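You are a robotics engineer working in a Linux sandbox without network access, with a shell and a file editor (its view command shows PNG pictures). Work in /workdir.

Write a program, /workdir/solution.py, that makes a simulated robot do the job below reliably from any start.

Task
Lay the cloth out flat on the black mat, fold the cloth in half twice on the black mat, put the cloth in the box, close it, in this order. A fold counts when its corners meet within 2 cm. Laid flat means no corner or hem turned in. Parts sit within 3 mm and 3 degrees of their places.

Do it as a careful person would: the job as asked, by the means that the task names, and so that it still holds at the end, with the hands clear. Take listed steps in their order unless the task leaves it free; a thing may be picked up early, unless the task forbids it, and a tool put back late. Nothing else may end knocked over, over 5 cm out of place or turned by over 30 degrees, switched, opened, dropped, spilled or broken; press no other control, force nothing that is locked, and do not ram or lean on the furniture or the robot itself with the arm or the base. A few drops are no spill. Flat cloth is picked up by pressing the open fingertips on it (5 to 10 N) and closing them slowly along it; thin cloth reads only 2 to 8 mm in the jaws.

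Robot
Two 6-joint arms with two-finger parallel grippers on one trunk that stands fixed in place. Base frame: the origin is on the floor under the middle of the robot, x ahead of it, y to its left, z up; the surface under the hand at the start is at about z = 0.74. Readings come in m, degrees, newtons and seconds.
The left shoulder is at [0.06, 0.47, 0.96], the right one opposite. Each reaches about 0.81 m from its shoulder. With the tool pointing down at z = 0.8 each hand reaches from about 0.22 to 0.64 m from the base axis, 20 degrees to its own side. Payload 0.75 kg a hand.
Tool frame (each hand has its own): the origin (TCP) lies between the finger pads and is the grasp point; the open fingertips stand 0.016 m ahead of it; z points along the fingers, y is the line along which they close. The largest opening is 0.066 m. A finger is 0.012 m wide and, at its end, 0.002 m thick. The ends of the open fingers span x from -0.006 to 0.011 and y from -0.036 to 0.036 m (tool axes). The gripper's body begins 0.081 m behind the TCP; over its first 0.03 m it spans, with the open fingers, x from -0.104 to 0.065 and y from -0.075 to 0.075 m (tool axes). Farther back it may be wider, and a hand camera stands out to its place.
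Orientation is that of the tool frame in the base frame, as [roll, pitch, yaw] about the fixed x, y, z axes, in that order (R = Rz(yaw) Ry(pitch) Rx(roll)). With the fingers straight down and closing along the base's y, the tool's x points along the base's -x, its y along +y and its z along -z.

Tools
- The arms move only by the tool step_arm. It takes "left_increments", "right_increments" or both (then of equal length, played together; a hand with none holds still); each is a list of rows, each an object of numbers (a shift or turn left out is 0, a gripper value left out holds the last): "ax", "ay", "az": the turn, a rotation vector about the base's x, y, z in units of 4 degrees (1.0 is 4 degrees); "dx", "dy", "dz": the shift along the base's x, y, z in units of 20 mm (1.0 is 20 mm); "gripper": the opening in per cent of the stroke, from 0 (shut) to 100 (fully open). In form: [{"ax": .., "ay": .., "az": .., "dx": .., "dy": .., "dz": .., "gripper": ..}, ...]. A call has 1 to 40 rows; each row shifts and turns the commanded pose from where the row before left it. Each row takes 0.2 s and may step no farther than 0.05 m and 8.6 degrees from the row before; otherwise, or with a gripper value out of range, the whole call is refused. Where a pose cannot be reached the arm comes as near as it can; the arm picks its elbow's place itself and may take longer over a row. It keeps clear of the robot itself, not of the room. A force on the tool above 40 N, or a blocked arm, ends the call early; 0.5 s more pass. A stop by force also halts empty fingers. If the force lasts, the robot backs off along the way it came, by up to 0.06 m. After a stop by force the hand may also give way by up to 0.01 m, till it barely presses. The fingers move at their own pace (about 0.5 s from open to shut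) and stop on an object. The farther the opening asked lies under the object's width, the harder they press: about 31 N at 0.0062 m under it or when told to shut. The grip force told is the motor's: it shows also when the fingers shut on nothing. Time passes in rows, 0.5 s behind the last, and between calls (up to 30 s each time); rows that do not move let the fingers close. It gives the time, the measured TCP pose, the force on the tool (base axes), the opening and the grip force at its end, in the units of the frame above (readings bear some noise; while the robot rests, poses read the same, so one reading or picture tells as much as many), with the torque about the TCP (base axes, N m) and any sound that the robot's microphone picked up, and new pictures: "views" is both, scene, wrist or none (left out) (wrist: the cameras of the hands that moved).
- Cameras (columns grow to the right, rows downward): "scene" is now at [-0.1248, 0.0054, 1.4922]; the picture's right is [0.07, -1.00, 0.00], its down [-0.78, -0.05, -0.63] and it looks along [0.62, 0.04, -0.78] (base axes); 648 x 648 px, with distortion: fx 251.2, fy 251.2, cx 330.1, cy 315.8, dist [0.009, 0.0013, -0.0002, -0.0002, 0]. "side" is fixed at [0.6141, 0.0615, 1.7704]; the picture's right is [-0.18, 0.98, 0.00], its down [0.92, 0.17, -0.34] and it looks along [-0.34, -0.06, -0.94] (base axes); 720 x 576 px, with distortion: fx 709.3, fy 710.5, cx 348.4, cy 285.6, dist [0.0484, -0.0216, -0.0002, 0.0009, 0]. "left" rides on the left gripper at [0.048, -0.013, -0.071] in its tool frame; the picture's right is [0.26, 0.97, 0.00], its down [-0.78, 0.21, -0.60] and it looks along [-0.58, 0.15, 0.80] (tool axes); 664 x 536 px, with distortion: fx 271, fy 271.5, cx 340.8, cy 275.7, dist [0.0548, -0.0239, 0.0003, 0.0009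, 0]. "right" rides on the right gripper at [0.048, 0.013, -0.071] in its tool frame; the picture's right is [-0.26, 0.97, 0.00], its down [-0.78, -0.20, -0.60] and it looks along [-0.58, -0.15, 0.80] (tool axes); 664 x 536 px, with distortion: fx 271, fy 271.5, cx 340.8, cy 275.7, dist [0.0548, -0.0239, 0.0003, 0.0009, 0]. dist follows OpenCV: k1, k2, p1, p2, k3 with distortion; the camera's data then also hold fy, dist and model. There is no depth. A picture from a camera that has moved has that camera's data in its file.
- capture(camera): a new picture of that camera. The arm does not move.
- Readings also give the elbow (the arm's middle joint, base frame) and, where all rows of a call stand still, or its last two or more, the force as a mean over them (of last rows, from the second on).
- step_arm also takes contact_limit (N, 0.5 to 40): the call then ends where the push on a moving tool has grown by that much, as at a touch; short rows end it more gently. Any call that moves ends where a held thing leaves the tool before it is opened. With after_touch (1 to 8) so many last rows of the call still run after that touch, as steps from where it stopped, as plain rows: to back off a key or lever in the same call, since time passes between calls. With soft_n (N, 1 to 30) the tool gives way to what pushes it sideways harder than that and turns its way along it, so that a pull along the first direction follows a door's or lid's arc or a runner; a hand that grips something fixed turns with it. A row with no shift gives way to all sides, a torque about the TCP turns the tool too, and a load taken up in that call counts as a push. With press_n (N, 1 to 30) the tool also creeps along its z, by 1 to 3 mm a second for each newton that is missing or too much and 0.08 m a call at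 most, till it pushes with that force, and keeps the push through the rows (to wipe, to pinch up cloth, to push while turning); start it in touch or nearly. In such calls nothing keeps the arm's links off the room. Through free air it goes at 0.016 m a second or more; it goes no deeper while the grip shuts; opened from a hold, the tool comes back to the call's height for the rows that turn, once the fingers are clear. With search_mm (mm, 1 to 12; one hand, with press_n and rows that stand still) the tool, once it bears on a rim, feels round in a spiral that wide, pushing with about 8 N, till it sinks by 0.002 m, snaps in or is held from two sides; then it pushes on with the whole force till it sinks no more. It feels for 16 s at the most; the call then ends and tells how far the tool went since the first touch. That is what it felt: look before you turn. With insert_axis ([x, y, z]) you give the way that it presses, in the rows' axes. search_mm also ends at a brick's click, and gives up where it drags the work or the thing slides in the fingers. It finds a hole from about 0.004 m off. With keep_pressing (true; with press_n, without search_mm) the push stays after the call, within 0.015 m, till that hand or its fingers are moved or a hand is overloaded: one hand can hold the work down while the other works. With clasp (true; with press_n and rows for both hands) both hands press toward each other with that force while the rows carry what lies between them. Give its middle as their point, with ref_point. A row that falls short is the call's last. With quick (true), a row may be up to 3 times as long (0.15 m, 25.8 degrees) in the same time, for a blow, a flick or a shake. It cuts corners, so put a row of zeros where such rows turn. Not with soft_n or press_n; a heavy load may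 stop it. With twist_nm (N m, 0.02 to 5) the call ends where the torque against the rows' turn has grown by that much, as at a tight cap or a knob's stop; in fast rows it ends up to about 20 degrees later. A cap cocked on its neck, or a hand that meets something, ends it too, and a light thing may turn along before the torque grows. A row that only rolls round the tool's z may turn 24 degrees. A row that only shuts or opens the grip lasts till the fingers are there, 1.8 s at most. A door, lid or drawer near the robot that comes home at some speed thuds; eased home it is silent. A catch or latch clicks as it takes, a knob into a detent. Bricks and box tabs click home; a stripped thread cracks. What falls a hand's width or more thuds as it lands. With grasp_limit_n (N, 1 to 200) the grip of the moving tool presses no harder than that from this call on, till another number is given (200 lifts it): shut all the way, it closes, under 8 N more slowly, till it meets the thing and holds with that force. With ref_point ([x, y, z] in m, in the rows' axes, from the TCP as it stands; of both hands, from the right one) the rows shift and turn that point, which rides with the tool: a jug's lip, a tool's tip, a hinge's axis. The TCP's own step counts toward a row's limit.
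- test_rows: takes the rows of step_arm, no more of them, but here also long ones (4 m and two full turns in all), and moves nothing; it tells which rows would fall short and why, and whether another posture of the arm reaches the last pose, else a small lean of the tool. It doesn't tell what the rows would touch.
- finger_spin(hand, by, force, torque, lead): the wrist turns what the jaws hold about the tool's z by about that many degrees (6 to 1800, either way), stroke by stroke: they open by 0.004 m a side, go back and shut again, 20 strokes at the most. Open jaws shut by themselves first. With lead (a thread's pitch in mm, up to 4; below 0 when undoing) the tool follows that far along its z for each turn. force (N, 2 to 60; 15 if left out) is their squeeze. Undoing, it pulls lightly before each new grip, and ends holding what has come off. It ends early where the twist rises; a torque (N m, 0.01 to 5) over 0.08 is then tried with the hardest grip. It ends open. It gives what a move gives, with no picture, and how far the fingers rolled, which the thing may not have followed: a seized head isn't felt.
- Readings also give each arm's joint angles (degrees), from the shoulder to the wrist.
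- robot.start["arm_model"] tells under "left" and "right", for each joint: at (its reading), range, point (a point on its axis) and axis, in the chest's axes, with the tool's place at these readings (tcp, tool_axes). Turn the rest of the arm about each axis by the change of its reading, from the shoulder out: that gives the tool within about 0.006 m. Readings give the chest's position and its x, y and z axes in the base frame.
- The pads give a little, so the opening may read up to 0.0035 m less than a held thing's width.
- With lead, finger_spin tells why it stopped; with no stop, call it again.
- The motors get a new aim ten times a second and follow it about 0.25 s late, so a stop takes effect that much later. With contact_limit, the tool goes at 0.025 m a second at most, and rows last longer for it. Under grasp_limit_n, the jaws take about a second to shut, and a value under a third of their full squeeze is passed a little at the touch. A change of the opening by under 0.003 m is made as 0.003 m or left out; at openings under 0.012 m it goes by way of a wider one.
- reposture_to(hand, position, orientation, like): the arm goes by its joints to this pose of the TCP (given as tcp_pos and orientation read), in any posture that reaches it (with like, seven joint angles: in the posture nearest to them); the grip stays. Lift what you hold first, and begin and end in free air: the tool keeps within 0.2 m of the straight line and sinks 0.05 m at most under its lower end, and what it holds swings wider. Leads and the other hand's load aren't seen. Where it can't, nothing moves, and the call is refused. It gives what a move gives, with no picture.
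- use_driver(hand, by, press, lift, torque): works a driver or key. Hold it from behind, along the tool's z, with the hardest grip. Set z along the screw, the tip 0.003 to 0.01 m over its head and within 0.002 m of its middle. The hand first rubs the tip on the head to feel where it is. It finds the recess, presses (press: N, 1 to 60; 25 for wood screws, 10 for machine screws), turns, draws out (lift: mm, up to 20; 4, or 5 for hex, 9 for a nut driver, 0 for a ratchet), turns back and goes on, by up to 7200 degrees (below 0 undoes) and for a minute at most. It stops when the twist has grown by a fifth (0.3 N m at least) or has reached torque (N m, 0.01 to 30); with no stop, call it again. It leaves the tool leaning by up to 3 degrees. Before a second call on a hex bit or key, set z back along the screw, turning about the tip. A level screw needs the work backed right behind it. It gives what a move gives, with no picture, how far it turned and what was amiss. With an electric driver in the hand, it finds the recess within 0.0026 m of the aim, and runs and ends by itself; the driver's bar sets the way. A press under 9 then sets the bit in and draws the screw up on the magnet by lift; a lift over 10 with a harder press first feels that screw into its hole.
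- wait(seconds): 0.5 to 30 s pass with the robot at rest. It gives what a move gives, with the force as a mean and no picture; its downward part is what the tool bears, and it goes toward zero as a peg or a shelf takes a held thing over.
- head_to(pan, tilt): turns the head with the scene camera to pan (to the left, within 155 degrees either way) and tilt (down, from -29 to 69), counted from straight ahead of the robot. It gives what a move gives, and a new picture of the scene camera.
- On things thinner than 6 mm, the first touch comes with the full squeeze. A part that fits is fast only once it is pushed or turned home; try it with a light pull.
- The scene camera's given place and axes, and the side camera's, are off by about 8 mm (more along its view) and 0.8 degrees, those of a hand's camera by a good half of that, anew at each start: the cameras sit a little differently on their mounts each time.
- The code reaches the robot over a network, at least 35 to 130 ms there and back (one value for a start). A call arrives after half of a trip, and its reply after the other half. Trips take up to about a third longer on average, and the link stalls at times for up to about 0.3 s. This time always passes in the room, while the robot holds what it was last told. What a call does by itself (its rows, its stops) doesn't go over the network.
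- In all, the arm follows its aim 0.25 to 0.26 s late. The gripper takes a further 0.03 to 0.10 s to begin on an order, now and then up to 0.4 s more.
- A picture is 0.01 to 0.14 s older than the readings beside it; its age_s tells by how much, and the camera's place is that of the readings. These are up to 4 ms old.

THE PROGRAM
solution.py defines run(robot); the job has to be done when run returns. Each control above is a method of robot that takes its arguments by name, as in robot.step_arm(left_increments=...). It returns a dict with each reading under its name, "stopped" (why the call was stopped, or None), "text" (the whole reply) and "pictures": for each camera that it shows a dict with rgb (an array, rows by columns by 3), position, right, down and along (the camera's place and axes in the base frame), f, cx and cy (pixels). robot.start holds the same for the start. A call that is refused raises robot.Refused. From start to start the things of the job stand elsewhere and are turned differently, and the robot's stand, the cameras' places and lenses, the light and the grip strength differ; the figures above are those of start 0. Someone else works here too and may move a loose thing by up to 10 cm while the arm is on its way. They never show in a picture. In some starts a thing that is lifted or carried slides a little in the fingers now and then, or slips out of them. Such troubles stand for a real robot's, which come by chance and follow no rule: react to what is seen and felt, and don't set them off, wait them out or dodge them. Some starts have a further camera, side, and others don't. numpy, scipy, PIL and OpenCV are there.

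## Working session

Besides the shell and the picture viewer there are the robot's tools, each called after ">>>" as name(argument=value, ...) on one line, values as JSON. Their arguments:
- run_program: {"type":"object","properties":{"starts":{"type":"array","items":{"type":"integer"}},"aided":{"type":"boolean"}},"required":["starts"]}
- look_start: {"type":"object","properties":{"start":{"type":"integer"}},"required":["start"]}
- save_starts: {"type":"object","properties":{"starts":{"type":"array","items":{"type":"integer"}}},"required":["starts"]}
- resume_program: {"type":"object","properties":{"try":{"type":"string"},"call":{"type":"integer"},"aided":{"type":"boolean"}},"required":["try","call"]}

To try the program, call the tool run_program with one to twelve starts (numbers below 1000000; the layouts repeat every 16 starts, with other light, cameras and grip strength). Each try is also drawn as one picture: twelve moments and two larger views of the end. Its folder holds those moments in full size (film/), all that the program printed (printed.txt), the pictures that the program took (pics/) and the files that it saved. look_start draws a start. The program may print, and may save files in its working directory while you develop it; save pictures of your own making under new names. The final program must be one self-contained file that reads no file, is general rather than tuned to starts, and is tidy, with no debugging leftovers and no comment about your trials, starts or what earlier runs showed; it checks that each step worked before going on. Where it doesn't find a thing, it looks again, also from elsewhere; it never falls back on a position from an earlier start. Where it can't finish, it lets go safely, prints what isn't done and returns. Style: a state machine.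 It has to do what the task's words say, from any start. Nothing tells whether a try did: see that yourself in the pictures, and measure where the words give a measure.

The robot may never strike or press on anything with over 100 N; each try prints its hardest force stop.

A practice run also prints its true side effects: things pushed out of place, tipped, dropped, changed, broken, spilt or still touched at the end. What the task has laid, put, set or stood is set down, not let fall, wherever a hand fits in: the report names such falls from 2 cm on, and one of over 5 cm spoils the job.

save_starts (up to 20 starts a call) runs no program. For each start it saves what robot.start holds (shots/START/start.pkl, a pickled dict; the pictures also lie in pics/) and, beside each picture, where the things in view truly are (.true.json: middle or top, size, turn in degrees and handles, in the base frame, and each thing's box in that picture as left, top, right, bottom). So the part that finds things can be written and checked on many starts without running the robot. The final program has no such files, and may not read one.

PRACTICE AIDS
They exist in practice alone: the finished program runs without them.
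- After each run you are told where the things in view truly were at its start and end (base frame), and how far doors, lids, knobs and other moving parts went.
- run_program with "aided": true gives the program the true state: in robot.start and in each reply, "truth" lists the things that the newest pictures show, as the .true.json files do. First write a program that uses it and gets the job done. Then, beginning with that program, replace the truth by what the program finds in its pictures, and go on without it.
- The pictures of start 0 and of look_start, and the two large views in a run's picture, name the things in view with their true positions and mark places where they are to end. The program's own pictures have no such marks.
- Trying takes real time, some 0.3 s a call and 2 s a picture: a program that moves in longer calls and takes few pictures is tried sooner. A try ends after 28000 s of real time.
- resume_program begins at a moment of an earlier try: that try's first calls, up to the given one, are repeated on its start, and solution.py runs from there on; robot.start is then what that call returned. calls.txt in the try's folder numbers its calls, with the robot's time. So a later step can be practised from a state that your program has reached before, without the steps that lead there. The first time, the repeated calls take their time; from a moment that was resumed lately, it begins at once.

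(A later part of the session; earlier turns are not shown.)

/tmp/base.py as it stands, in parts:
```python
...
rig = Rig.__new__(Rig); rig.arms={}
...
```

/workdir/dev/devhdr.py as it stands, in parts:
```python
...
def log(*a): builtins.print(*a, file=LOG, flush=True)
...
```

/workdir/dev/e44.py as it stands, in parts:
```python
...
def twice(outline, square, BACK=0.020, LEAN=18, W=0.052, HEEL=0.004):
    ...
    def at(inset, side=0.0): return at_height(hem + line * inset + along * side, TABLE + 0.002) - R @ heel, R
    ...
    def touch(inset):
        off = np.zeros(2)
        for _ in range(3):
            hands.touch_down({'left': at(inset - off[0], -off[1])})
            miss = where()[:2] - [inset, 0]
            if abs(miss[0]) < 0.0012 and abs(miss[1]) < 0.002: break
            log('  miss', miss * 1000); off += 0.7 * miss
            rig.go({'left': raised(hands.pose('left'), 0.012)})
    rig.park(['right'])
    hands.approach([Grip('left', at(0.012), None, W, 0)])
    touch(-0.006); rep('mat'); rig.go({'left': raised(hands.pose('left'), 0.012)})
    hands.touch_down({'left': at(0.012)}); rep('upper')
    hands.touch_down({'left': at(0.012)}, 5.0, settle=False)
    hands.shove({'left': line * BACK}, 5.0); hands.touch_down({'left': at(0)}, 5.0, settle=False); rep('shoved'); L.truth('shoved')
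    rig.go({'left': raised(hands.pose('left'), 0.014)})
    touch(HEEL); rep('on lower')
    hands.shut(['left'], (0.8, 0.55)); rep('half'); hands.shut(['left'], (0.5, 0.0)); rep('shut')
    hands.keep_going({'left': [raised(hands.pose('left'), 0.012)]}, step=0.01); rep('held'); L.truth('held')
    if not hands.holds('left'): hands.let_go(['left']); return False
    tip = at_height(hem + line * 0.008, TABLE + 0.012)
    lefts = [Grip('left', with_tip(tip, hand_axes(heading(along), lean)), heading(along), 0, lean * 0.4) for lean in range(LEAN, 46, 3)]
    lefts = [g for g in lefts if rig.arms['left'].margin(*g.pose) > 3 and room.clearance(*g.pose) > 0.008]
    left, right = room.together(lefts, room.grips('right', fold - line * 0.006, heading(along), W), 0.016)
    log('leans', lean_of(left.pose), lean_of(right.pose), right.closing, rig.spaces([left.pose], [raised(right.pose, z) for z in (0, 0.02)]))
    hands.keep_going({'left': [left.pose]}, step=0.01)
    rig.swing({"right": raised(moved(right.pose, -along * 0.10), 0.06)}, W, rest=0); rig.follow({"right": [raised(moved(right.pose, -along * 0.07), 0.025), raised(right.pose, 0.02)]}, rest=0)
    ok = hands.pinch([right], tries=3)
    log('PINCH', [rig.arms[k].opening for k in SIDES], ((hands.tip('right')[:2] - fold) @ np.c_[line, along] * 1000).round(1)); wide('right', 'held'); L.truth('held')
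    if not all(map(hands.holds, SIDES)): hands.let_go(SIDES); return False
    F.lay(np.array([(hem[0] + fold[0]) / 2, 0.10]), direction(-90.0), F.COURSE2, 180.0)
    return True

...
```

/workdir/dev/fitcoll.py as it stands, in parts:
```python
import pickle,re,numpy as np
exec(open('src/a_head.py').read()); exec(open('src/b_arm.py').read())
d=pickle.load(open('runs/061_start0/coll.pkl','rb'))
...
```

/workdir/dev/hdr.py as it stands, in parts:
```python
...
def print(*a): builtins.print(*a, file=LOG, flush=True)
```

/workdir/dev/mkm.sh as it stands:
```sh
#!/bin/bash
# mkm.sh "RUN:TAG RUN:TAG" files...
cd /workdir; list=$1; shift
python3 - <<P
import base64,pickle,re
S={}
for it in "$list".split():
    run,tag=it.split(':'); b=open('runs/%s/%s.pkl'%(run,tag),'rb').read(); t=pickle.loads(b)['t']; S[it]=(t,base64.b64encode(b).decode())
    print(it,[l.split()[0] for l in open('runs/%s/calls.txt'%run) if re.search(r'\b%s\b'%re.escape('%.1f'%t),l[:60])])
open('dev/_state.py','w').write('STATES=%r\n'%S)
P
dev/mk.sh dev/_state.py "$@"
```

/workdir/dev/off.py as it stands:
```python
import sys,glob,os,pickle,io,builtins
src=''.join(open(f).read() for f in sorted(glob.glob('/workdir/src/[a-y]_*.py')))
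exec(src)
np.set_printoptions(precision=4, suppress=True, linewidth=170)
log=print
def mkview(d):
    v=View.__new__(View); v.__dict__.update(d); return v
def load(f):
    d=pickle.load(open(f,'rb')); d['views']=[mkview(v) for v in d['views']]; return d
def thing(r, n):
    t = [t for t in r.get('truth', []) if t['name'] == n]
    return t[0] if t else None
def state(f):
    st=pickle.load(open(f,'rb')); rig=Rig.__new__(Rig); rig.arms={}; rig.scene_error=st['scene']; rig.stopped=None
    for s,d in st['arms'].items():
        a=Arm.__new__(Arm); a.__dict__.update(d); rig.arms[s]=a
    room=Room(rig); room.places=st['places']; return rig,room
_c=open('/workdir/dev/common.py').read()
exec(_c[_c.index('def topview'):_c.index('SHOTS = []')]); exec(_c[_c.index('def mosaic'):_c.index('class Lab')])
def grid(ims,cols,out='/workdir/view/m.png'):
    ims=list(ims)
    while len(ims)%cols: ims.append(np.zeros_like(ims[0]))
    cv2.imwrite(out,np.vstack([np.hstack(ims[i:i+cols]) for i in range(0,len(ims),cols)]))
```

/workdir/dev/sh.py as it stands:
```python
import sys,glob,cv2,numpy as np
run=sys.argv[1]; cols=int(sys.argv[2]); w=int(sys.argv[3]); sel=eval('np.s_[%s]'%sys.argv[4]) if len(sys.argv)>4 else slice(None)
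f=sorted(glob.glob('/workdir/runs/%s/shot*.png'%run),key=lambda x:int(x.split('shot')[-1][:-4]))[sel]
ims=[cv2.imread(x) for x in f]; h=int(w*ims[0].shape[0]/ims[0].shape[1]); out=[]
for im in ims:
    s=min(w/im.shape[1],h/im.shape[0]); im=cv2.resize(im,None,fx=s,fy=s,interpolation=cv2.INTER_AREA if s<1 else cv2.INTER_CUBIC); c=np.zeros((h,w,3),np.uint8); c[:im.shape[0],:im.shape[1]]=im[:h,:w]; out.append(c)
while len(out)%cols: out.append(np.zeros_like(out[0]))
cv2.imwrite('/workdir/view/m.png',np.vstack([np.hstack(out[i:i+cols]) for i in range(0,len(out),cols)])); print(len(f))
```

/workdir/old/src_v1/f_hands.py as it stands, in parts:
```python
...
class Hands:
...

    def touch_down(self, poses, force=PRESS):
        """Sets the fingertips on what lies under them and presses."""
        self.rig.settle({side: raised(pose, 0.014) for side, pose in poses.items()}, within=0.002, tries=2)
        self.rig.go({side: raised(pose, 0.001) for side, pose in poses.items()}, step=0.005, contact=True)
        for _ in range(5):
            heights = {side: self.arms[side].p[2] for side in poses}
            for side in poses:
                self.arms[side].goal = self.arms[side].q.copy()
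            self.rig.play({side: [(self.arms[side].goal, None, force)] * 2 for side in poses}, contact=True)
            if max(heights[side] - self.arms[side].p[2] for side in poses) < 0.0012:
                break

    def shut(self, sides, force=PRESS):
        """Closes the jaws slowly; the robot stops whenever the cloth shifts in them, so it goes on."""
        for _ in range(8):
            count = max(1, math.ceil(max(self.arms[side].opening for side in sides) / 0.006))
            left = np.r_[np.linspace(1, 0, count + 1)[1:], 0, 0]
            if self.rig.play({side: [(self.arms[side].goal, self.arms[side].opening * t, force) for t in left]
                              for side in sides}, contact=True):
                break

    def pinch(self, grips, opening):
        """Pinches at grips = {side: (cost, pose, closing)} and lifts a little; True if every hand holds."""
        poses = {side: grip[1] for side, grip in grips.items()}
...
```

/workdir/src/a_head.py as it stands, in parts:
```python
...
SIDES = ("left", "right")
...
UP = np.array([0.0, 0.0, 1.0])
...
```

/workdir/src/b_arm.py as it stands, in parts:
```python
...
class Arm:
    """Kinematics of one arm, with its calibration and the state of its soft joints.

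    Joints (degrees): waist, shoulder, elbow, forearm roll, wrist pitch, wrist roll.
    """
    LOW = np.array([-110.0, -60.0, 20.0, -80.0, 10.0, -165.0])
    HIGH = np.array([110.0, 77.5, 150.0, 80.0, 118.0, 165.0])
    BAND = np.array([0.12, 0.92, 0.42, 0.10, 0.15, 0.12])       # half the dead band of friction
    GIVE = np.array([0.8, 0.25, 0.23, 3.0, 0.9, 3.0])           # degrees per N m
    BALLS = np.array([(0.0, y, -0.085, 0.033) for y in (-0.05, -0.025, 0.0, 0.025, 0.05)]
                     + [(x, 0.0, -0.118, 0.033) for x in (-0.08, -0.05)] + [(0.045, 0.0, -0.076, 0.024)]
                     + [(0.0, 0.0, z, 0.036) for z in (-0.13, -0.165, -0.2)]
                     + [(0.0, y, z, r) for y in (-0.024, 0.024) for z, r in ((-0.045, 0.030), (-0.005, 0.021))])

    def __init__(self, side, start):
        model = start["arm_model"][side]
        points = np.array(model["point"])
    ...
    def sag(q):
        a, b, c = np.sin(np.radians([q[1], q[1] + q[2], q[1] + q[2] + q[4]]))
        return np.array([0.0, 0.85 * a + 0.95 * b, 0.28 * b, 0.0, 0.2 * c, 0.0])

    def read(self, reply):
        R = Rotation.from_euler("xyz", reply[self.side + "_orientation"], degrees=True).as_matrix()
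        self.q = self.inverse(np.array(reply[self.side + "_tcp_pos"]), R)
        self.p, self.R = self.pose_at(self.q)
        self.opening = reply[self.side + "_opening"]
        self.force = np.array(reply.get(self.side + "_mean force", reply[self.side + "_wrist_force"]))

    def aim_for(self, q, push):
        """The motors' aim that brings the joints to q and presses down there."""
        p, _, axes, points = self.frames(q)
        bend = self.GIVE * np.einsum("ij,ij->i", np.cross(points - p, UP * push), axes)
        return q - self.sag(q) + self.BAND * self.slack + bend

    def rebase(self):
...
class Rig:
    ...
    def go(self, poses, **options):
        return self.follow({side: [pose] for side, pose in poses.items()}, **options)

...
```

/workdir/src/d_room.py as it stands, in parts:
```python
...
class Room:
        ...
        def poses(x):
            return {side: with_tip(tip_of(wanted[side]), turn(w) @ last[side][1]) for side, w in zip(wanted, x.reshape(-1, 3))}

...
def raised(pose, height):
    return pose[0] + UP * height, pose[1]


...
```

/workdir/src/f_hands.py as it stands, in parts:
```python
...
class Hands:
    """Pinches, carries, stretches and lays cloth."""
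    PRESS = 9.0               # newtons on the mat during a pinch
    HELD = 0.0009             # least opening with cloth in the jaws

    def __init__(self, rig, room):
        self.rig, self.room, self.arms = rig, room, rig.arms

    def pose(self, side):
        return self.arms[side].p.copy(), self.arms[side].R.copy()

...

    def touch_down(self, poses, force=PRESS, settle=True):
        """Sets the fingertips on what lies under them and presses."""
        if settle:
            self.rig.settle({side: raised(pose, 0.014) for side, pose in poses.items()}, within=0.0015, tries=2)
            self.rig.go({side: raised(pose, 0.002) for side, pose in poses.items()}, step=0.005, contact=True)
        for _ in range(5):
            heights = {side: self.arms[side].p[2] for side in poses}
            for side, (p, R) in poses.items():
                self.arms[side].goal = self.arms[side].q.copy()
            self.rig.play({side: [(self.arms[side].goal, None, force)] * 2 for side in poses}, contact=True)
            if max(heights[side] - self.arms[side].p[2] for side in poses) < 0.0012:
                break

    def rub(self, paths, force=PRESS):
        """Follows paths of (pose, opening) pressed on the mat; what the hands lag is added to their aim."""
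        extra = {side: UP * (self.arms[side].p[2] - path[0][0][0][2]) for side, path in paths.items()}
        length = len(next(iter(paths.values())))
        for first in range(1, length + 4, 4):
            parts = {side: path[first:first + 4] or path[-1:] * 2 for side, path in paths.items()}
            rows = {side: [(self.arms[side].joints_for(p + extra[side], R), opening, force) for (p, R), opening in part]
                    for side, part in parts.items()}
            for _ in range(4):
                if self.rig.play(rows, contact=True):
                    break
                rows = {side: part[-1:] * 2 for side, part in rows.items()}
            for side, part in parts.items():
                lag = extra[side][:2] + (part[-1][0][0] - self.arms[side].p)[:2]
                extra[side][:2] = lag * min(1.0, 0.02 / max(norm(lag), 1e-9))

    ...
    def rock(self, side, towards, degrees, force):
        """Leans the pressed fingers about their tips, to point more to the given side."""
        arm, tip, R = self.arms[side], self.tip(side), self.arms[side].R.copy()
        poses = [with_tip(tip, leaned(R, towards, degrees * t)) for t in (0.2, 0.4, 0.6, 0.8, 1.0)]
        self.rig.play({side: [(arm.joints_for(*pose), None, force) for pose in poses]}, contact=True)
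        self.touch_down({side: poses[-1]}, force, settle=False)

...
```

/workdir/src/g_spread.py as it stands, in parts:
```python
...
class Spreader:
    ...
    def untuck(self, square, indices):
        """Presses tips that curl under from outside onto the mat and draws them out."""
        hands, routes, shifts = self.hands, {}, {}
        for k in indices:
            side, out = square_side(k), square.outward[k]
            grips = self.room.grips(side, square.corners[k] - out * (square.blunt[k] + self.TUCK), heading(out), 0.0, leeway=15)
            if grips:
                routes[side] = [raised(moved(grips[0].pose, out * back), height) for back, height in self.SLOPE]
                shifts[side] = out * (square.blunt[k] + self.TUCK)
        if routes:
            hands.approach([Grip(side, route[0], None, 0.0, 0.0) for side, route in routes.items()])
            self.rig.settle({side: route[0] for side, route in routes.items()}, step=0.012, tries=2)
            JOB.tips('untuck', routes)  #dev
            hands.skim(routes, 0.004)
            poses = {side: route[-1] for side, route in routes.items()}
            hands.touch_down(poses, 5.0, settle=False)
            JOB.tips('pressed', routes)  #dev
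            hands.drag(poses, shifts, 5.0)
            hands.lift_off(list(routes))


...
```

View /workdir/view/m.png

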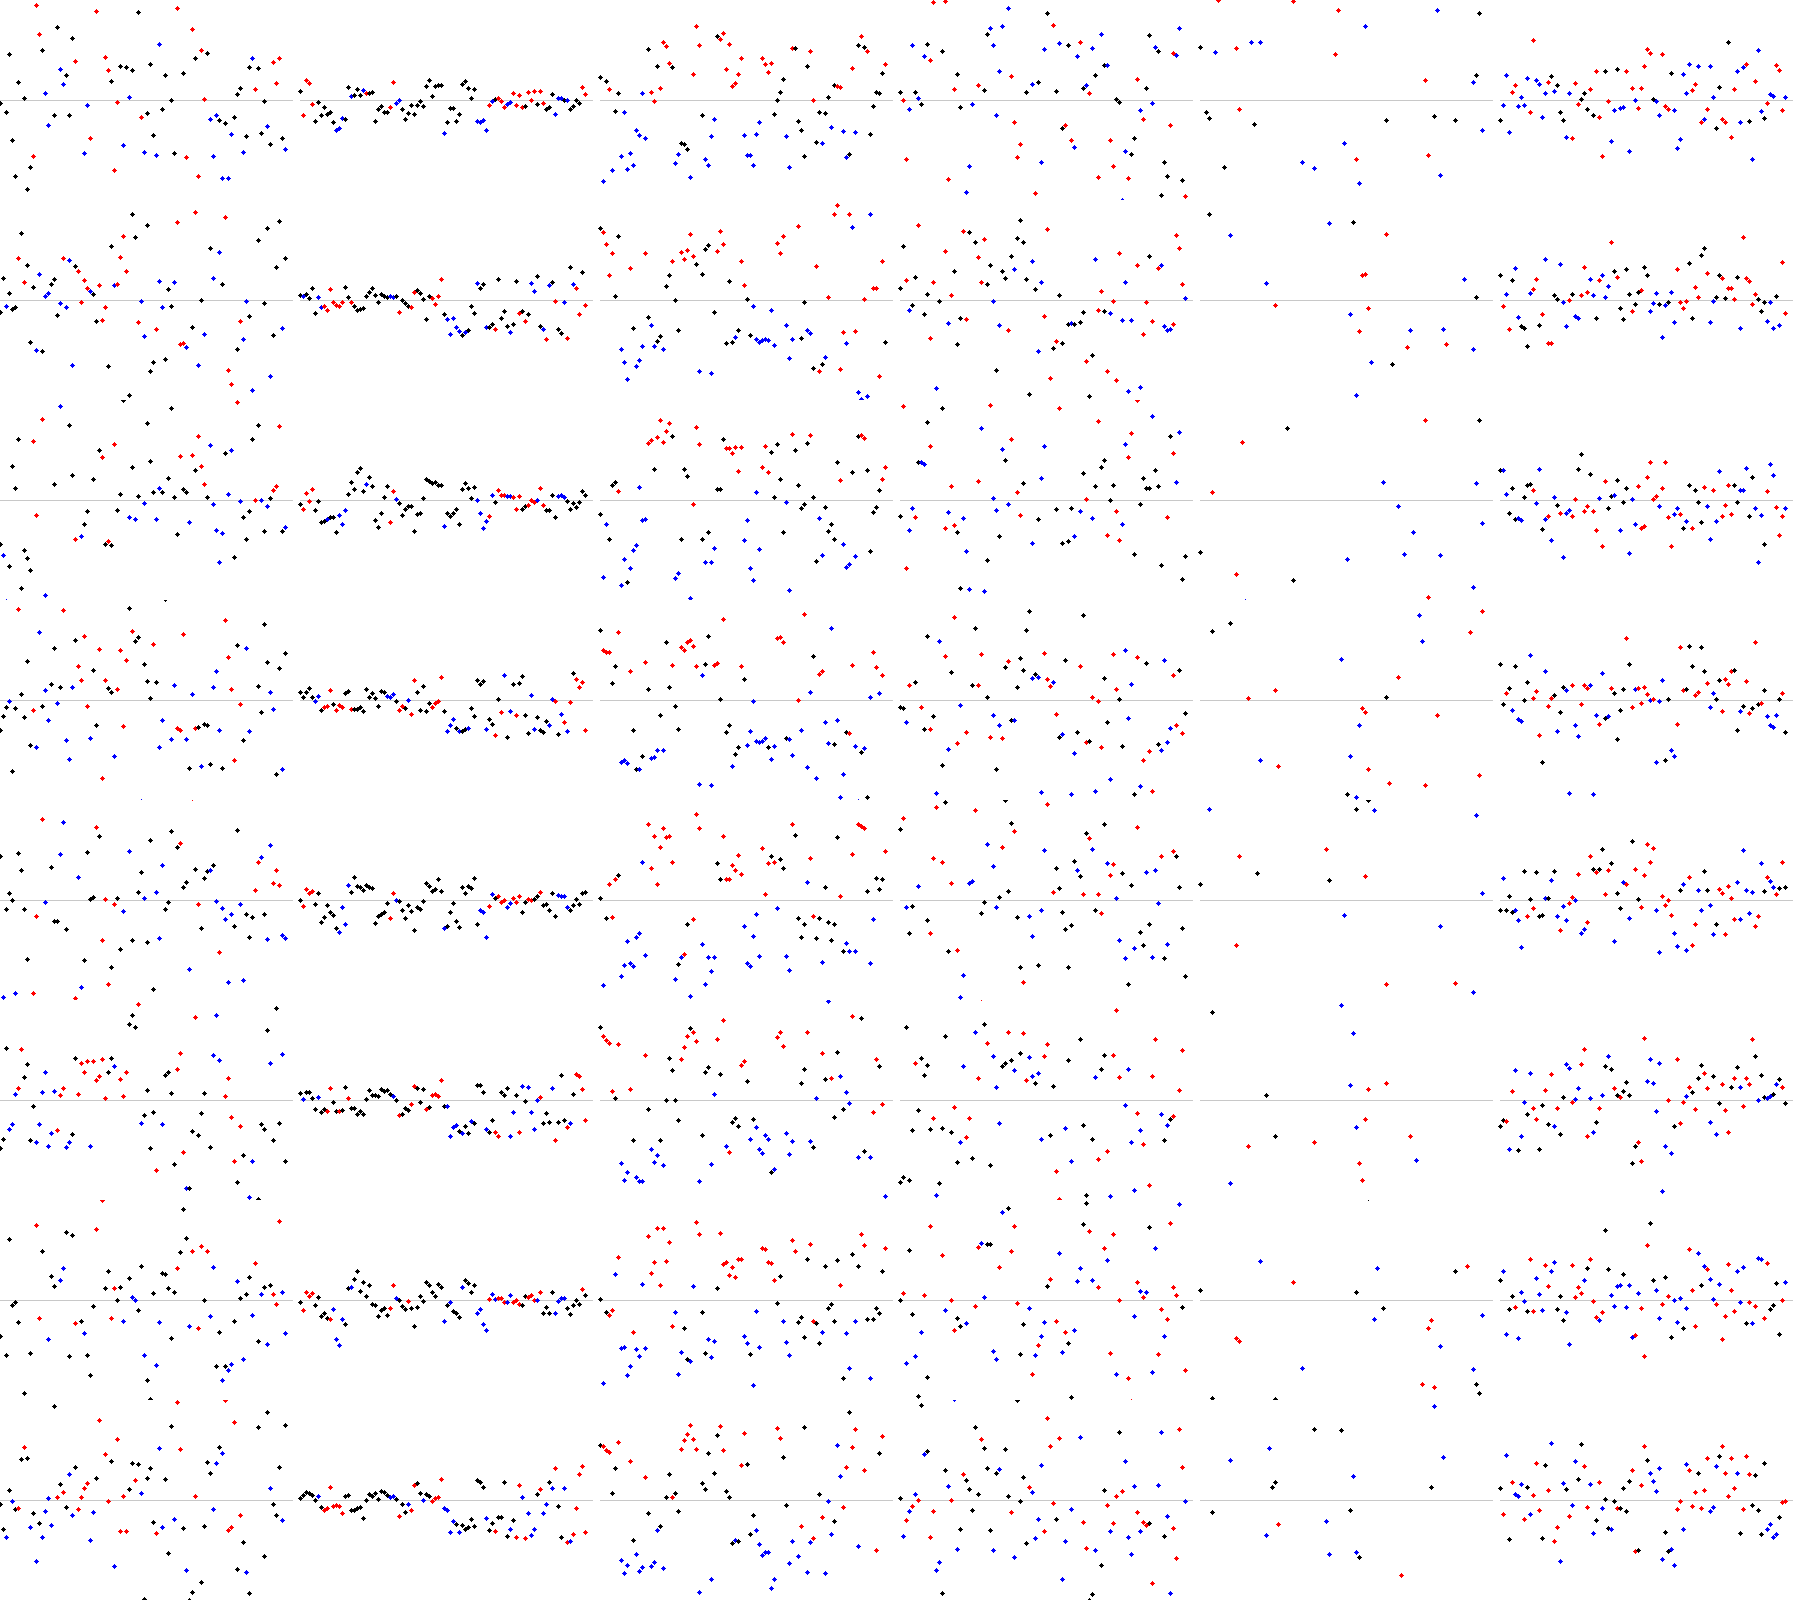

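```bash
cd /workdir; python3 - <<'E'
exec(open('/workdir/dev/off.py').read())
D,geo=pickle.load(open('/workdir/runs/072_start13/fr.pkl','rb'))
s='left'; a0=D[1][s]['aim']; q0=D[1][s]['q']
for d in D[1:32]:
    print(' | '.join('%5.2f %5.2f'%(d[s]['aim'][j]-a0[j],d[s]['q'][j]-q0[j]) for j in range(6)), np.round(d[s]['f']), d[s]['n'])
E
```

```text
 0.00  0.00 |  0.00  0.00 |  0.00  0.00 |  0.00  0.00 |  0.00  0.00 |  0.00  0.00 [-2.  8. -0.] 7
 0.14 -0.03 |  0.82  0.56 |  0.26  0.07 | -0.52  0.13 |  0.45 -0.02 |  0.18 -0.13 [-0.  0.  2.] 1
 0.21 -0.03 |  1.23  0.86 |  0.40  0.27 | -0.78 -0.34 |  0.68  0.02 |  0.27 -0.36 [-1.  1.  2.] 1
 0.24 -0.02 |  1.44  1.52 |  0.46  0.17 | -0.91 -0.48 |  0.79  0.72 |  0.31 -0.22 [-3.  8.  1.] 1
-0.02 -0.00 | -0.57  1.53 |  0.48  0.13 | -0.64 -0.55 | -0.02  0.11 | -0.04 -0.08 [ 1. -1. -2.] 1
 0.22 -0.05 |  0.46  1.48 |  0.62  0.09 | -0.81 -0.64 |  0.35  0.34 | -0.23 -0.46 [ 0. -1. -1.] 1
 0.19 -0.02 |  0.62  1.45 | -0.32 -0.40 | -1.05 -0.68 |  0.36  0.53 | -0.36 -0.79 [-1.  5. -1.] 1
 0.17 -0.02 |  0.70  1.47 | -0.79 -0.86 | -1.17 -0.84 |  0.37  0.55 | -0.42 -0.92 [-0.  0. -0.] 1
 0.16 -0.06 |  0.74  1.43 | -1.03 -1.17 | -1.23 -0.77 |  0.37  0.49 | -0.46 -1.00 [-2.  6. -1.] 1
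 0.07 -0.04 |  0.59  1.45 | -1.91 -1.78 | -0.79 -0.53 | -0.05  0.13 |  0.00 -0.44 [-1.  4. -0.] 1
 0.75  0.27 |  0.33  1.49 | -1.98 -2.36 | -0.53 -0.17 | -0.13  0.17 |  0.34 -0.24 [-2.  5. -2.] 1
 1.17  0.76 | -1.28  1.39 | -3.46 -3.84 | -0.15  0.09 |  1.18  1.19 | -0.14 -0.33 [-1. -0. -3.] 1
 1.38  1.07 | -2.08  0.39 | -4.20 -4.18 |  0.04  0.25 |  1.83  1.52 | -0.39 -0.51 [-1.  0. -3.] 1
 1.49  1.08 | -2.48 -0.05 | -4.57 -4.50 |  0.13  0.30 |  2.16  1.84 | -0.51 -0.80 [ 1. -3. -2.] 1
 0.65  0.50 | -1.70 -0.09 | -5.14 -4.79 |  0.10  0.43 |  2.07  1.89 | -0.48 -1.02 [-1.  2. -2.] 1
 0.25  0.06 | -1.40 -0.09 | -3.91 -4.76 |  0.12  0.59 |  1.54  1.68 | -0.29 -0.92 [ 2. -4.  1.] 1
 0.38  0.08 | -0.89 -0.19 | -3.68 -4.33 |  1.24  1.07 |  1.59  1.45 | -0.67 -0.84 [-1. -1.  0.] 1
 0.45  0.06 | -0.63 -0.20 | -3.56 -3.90 |  1.80  2.10 |  1.62  1.44 | -0.86 -1.28 [-0.  1.  0.] 1
 0.48  0.09 | -0.51 -0.16 | -3.50 -3.95 |  2.08  2.12 |  1.63  1.54 | -0.96 -1.26 [ 1. -3.  1.] 1
 0.19 -0.05 | -0.59 -0.20 | -2.90 -3.05 |  1.58  2.14 |  1.08  0.86 | -0.42 -1.26 [ 0. -1.  0.] 1
-0.32 -0.31 | -1.19 -0.29 | -1.88 -1.68 |  1.35  1.66 |  0.61  0.23 | -1.12 -1.24 [ 2. -6.  0.] 1
-0.20 -0.38 | -1.07 -0.20 | -1.25 -1.33 |  0.37  0.86 |  1.36  0.72 | -1.08 -1.44 [ 2. -5. -0.] 1
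-0.14 -0.36 | -1.01 -0.27 | -0.93 -1.07 | -0.12  0.38 |  1.74  1.15 | -1.06 -1.60 [ 2. -3. -0.] 1
-0.11 -0.37 | -0.98 -0.27 | -0.78 -1.05 | -0.37 -0.00 |  1.93  1.74 | -1.05 -1.48 [ 1. -2.  0.] 1
 0.26 -0.11 | -0.77 -0.21 | -2.01 -1.65 | -0.02  0.04 |  1.87  1.79 | -0.97 -1.21 [-2.  4. -2.] 1
-0.36 -0.40 | -0.81 -0.25 | -2.20 -1.83 |  0.38  0.53 |  1.48  1.49 | -0.41 -1.02 [-1.  5. -0.] 1
-0.51 -0.53 | -0.76 -0.22 | -2.04 -1.90 |  0.01  0.35 |  1.18  1.26 | -0.43 -0.98 [-0.  4.  0.] 1
-0.58 -0.67 | -0.74 -0.24 | -1.96 -1.88 | -0.18  0.43 |  1.03  1.15 | -0.43 -1.04 [-1.  3. -0.] 1
-0.62 -0.79 | -0.73 -0.23 | -1.91 -1.94 | -0.28  0.40 |  0.95  1.10 | -0.44 -1.04 [-2.  4. -1.] 1
-0.27 -0.60 |  1.05  0.75 | -3.26 -2.79 | -0.10  0.13 |  0.16  0.01 | -0.09 -0.60 [-3.  8.  1.] 1
-0.42 -0.57 |  1.67  1.27 | -2.45 -2.65 | -0.75 -0.13 |  0.55  0.17 |  0.10 -0.65 [-1. -1.  2.] 1
```

```bash
cd /workdir; python3 - <<'E'
exec(open('/workdir/dev/off.py').read())
def play(aim,b,c,q0):
    q=[q0]
    for a in aim[1:]: q.append(min(max(q[-1],a-c-b),a-c+b))
    return np.array(q)
for r in ('13','24','0','7'):
  D,geo=pickle.load(open('/workdir/runs/072_start%s/fr.pkl'%r,'rb'))
  for s in SIDES:
    for seg in (D[1:32],D[33:64],D[65:96]):
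        aim=np.array([d[s]['aim'] for d in seg]); q=np.array([d[s]['q'] for d in seg]); out=[]
        for j in range(6):
            m=np.mean(aim[:,j]-q[:,j]); best=min(((np.std(play(aim[:,j],b,c,q[0,j])-q[:,j])**2+np.mean(play(aim[:,j],b,c,q[0,j])-q[:,j])**2)**.5,b,c) for b in np.arange(0,1.8,0.05) for c in m+np.arange(-.8,.81,.1))
            out.append('%.2f(%.2f)'%(best[1],best[0]))
        print(r,s[0],q[0,[1,2,4]].round(),'sag %.2f'%Arm.sag(q[0])[1],*out)
E
```

```text
13 l [49. 58. 69.] sag 1.55 0.15(0.07) 1.20(0.14) 0.20(0.25) 0.15(0.14) 0.10(0.23) 0.15(0.15)
13 l [36. 84. 52.] sag 1.32 0.15(0.07) 1.10(0.06) 0.30(0.18) 0.00(0.14) 0.20(0.15) 0.05(0.13)
13 l [-12. 130.  47.] sag 0.66 0.20(0.13) 0.85(0.14) 0.50(0.10) 0.15(0.18) 0.10(0.14) 0.15(0.33)
13 r [ -6. 124.  56.] sag 0.74 0.20(0.14) 0.70(0.10) 0.35(0.12) 0.00(0.12) 0.15(0.14) 0.00(0.22)
13 r [36. 80. 60.] sag 1.35 0.15(0.09) 1.15(0.12) 0.30(0.15) 0.15(0.10) 0.15(0.23) 0.15(0.16)
13 r [64. 29. 83.] sag 1.71 0.10(0.07) 1.50(0.11) 0.40(0.49) 0.10(0.10) 0.25(0.36) 0.20(0.14)
24 l [49. 58. 68.] sag 1.55 0.15(0.06) 1.40(0.08) 0.35(0.27) 0.10(0.14) 0.10(0.24) 0.10(0.16)
24 l [36. 84. 52.] sag 1.32 0.15(0.06) 1.10(0.08) 0.40(0.19) 0.10(0.13) 0.10(0.22) 0.10(0.14)
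24 l [-11. 130.  47.] sag 0.67 0.15(0.17) 0.70(0.12) 0.50(0.08) 0.20(0.16) 0.15(0.14) 0.10(0.27)
24 r [ -6. 125.  56.] sag 0.74 0.15(0.14) 0.65(0.09) 0.40(0.15) 0.00(0.15) 0.25(0.14) 0.10(0.21)
24 r [35. 81. 60.] sag 1.34 0.15(0.09) 1.05(0.11) 0.30(0.16) 0.10(0.11) 0.25(0.20) 0.15(0.15)
24 r [63. 31. 82.] sag 1.70 0.15(0.05) 1.20(0.22) 0.00(0.51) 0.10(0.11) 0.20(0.35) 0.10(0.13)
0 l [49. 59. 69.] sag 1.55 0.15(0.05) 1.40(0.10) 0.20(0.20) 0.15(0.15) 0.10(0.21) 0.10(0.15)
0 l [35. 85. 51.] sag 1.31 0.15(0.07) 1.20(0.06) 0.45(0.17) 0.10(0.12) 0.15(0.15) 0.15(0.19)
0 l [-12. 131.  47.] sag 0.66 0.15(0.14) 0.75(0.12) 0.40(0.11) 0.10(0.18) 0.15(0.13) 0.10(0.29)
0 r [ -7. 124.  57.] sag 0.74 0.10(0.16) 0.80(0.05) 0.45(0.17) 0.20(0.12) 0.20(0.11) 0.20(0.23)
0 r [35. 81. 60.] sag 1.34 0.15(0.07) 1.20(0.10) 0.40(0.14) 0.15(0.10) 0.15(0.18) 0.10(0.14)
0 r [62. 32. 82.] sag 1.70 0.15(0.05) 1.45(0.19) 0.20(0.37) 0.20(0.12) 0.05(0.30) 0.10(0.13)
7 l [49. 58. 69.] sag 1.55 0.15(0.05) 1.25(0.07) 0.20(0.18) 0.10(0.13) 0.15(0.20) 0.15(0.18)
7 l [35. 84. 52.] sag 1.32 0.15(0.07) 1.15(0.05) 0.25(0.11) 0.05(0.13) 0.25(0.20) 0.00(0.16)
7 l [-12. 130.  47.] sag 0.66 0.15(0.11) 0.55(0.10) 0.35(0.08) 0.15(0.17) 0.20(0.13) 0.10(0.28)
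7 r [ -6. 125.  57.] sag 0.74 0.10(0.13) 0.60(0.10) 0.45(0.12) 0.05(0.14) 0.25(0.12) 0.05(0.18)
7 r [35. 80. 60.] sag 1.35 0.15(0.06) 1.05(0.08) 0.40(0.15) 0.10(0.09) 0.15(0.15) 0.20(0.17)
7 r [63. 32. 82.] sag 1.70 0.20(0.06) 1.30(0.17) 0.05(0.40) 0.15(0.11) 0.25(0.32) 0.10(0.15)
```

```bash
cd /workdir; cp -r src old/src_v5; python3 - <<'E'
import re
p='src/b_arm.py'; s=open(p).read()
s=s.replace("""    BAND = np.array([0.12, 0.92, 0.42, 0.10, 0.15, 0.12])       # half the dead band of friction
""","""    BAND = np.array([0.15, 0.25, 0.36, 0.10, 0.15, 0.12])       # half the dead band of friction
    LOADED = np.array([0.0, 0.66, 0.0, 0.0, 0.0, 0.0])          # and how it grows with the joint's deflection
""")
s=s.replace("""        bend = self.GIVE * np.einsum("ij,ij->i", np.cross(points - p, UP * push), axes)
        return q - self.sag(q) + self.BAND * self.slack + bend
""","""        bend = self.GIVE * np.einsum("ij,ij->i", np.cross(points - p, UP * push), axes) - self.sag(q)
        return q + bend + (self.BAND + self.LOADED * np.abs(bend)) * self.slack
""")
open(p,'w').write(s)
p='src/f_hands.py'; s=open(p).read()
a=s.index("    def touch_down("); b=s.index("    def rub(")
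s=s[:a]+'''    def touch_down(self, poses, force=PRESS):
        """Sets the fingertips on what lies under them, in steps that all lead downwards, and presses."""
        for height in (0.017, 0.009):
            self.rig.go({side: raised(pose, height) for side, pose in poses.items()}, step=0.012)
        falling = dict(poses)
        for height in (0.001, -0.003, -0.007, -0.011):
            self.rig.go({side: raised(pose, height) for side, pose in falling.items()}, step=0.005, contact=True)
            falling = {side: pose for side, pose in falling.items() if self.arms[side].p[2] < pose[0][2] + height + 0.0025}
            if not falling:
                break
        self.press(poses, force)

    def press(self, sides, force=PRESS):
        """Presses the fingertips down where they are."""
        for _ in range(4):
            heights = {side: self.arms[side].p[2] for side in sides}
            for side in sides:
                self.arms[side].goal = self.arms[side].q.copy()
            self.rig.play({side: [(self.arms[side].goal, None, force)] * 2 for side in sides}, contact=True)
            if max(heights[side] - self.arms[side].p[2] for side in sides) < 0.0012:
                break

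'''+s[b:]
s=s.replace("PRESS = 9.0 ","PRESS = 11.0").replace("self.touch_down({side: poses[-1]}, force, settle=False)","self.press([side], force)")
open(p,'w').write(s)
p='src/g_spread.py'; s=open(p).read(); s=s.replace("hands.touch_down(poses, 5.0, settle=False)","hands.press(poses, 5.0)"); open(p,'w').write(s)
p='dev/e44.py'; s=open(p).read()
s=s.replace("""            if abs(miss[0]) < 0.0012 and abs(miss[1]) < 0.002: break
            log('  miss', miss * 1000); off += 0.7 * miss
            rig.go({'left': raised(hands.pose('left'), 0.012)})""","""            log('  miss', miss * 1000); off += 0.5 * miss
            if abs(miss[0]) < 0.0016 and abs(miss[1]) < 0.003 or _ == 2: break
            rig.go({'left': raised(hands.pose('left'), 0.03)})""")
s=s.replace("raised(hands.pose('left'), 0.012)})\n    hands.touch_down","raised(hands.pose('left'), 0.03)})\n    hands.touch_down").replace("raised(hands.pose('left'), 0.014)","raised(hands.pose('left'), 0.03)")
s=s.replace("hands.touch_down({'left': at(0.012)}, 5.0, settle=False)","hands.press(['left'], 6.0)").replace("hands.touch_down({'left': at(0)}, 5.0, settle=False)","hands.press(['left'], 6.0)").replace("line * BACK}, 5.0)","line * BACK}, 6.0)")
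s=s.replace("raised(right.pose, 0.02)]}, rest=0)","raised(right.pose, 0.025)]}, rest=0)").replace("-along * 0.07), 0.025)","-along * 0.07), 0.035)")
open(p,'w').write(s)
E
dev/mkm.sh "059_start13:f1 059_start24:f1 059_start0:f1" dev/base.py dev/e44.py
```

```text
059_start13:f1 ['262', '263']
059_start24:f1 ['217']
059_start0:f1 ['360']
built
```

>>> resume_program(try="059_start13", call=263, aided=true)

```text
start 13: the program ran to its end; ended at 479 s after 79 calls; force stops 0; side effects: none; picture: runs/073_start13/film.png
truly, at the start (base frame, m): cloth middle [0.499, -0.037, 0.764], its own corners [[0.409, 0.034, 0.741], [0.478, -0.05, 0.741], [0.505, -0.149, 0.741], [0.538, 0.042, 0.741]], 21% lying open; black mat top [0.533, -0.02, 0.74], turned -90.0 degrees; box top [0.517, 0.269, 0.744], turned -167.0 degrees; cloth box middle [0.517, 0.269, 0.77], turned -167.0 degrees; box lid middle [0.633, -0.274, 0.759], turned 101.0 degrees
truly, at the end (base frame, m): cloth middle [0.361, -0.041, 0.744], its own corners [[0.286, 0.035, 0.745], [0.284, 0.032, 0.744], [0.288, 0.032, 0.742], [0.287, 0.029, 0.746]], 25% lying open; black mat top [0.533, -0.02, 0.74], turned -90.0 degrees; box top [0.401, 0.377, 0.744], turned -167.0 degrees; cloth box middle [0.401, 0.377, 0.77], turned -167.0 degrees; box lid middle [0.353, -0.469, 0.759], turned 89.0 degrees
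```

```bash
cd /workdir; dev/res 073; python3 dev/sh.py 073_start13 4 400 1:13
```

```text
== runs/073_start13
SQUARE [313. 165. 304. 157.] skew 5 share 0.508 ragged 6 blunt [ 5. 15.  4.  4.]
  miss [0.0966 0.1213]
mat [-5.9  0.1  2.4] 0.0518 [ 3.3 -4.5 14.4]
upper [14.5 -1.6  4.8] 0.0522 [ 1.1  3.  14.8]
shoved [34.8 -3.2  5. ] 0.0522 [-3.4  8.9  7.2]
TRUTH shoved t=414 open 0.5 top 0.757 sides [15, 314, 2, 303] max 316 [[0.292, 0.131, 0.741], [0.296, -0.183, 0.741], [0.295, -0.185, 0.742], [0.284, 0.118, 0.742]]
  miss [-2.6218 -1.8704]
  miss [ 1.0205 -0.6367]
on lower [ 5.  -0.6  3.7] 0.0518 [ 5.  -3.9 15.6]
   STOP t=430 stopped in row 2 (left hand): the held thing left the tool; the commanded pose is now the measured one
half [3.1 1.3 2.8] 0.0263 [ 1.7   1.21 14.78]
shut [1.9 2.6 2.9] 0.003 [ 2.7 -1.6  7.4]
held [ 2.   4.4 18.8] 0.0026 [ 1.  -4.  -3.9]
TRUTH held t=438 open 0.48 top 0.775 sides [6, 279, 10, 284] max 289 [[0.279, 0.114, 0.741], [0.284, -0.165, 0.741], [0.286, -0.175, 0.741], [0.276, 0.109, 0.742]]
leans 18.00000000000001 6.000000000000026 90.24036238770844 [[0.0204 0.0223]]
  PINCH {'right': (0.0037, 6)}
PINCH [0.0026, 0.0037] [-4.9  3.6]
TRUTH held t=453 open 0.44 top 0.779 sides [5, 271, 8, 274] max 278 [[0.282, 0.106, 0.741], [0.295, -0.165, 0.741], [0.301, -0.171, 0.741], [0.283, 0.102, 0.743]]
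TRUTH hang [[0.293, 0.099, 0.92], [0.44, 0.098, 0.92]] t=459 open 0.06 top 0.933 sides [13, 5, 8, 13] max 15 [[0.29, 0.091, 0.775], [0.285, 0.089, 0.774], [0.287, 0.085, 0.781], [0.288, 0.097, 0.786]]
TRUTH laid [([0.294, -0.098, 0.753], 0.0026), ([0.441, -0.097, 0.756], 0.0037)] t=467 open 0.23 top 0.772 sides [6, 4, 4, 5] max 6 [[0.286, 0.035, 0.745], [0.284, 0.032, 0.744], [0.288, 0.032, 0.742], [0.286, 0.029, 0.746]]
SQUARE [161. 153. 158. 163.] skew 8 share 0.258 ragged 3 blunt [ 6. 12.  1.  4.]
RESULT fold2 max 6 c0(-0,3,5) c1(-2,0,4) c2(2,0,2) c3(1,-3,6) top 0.762 open 0.25
10
```

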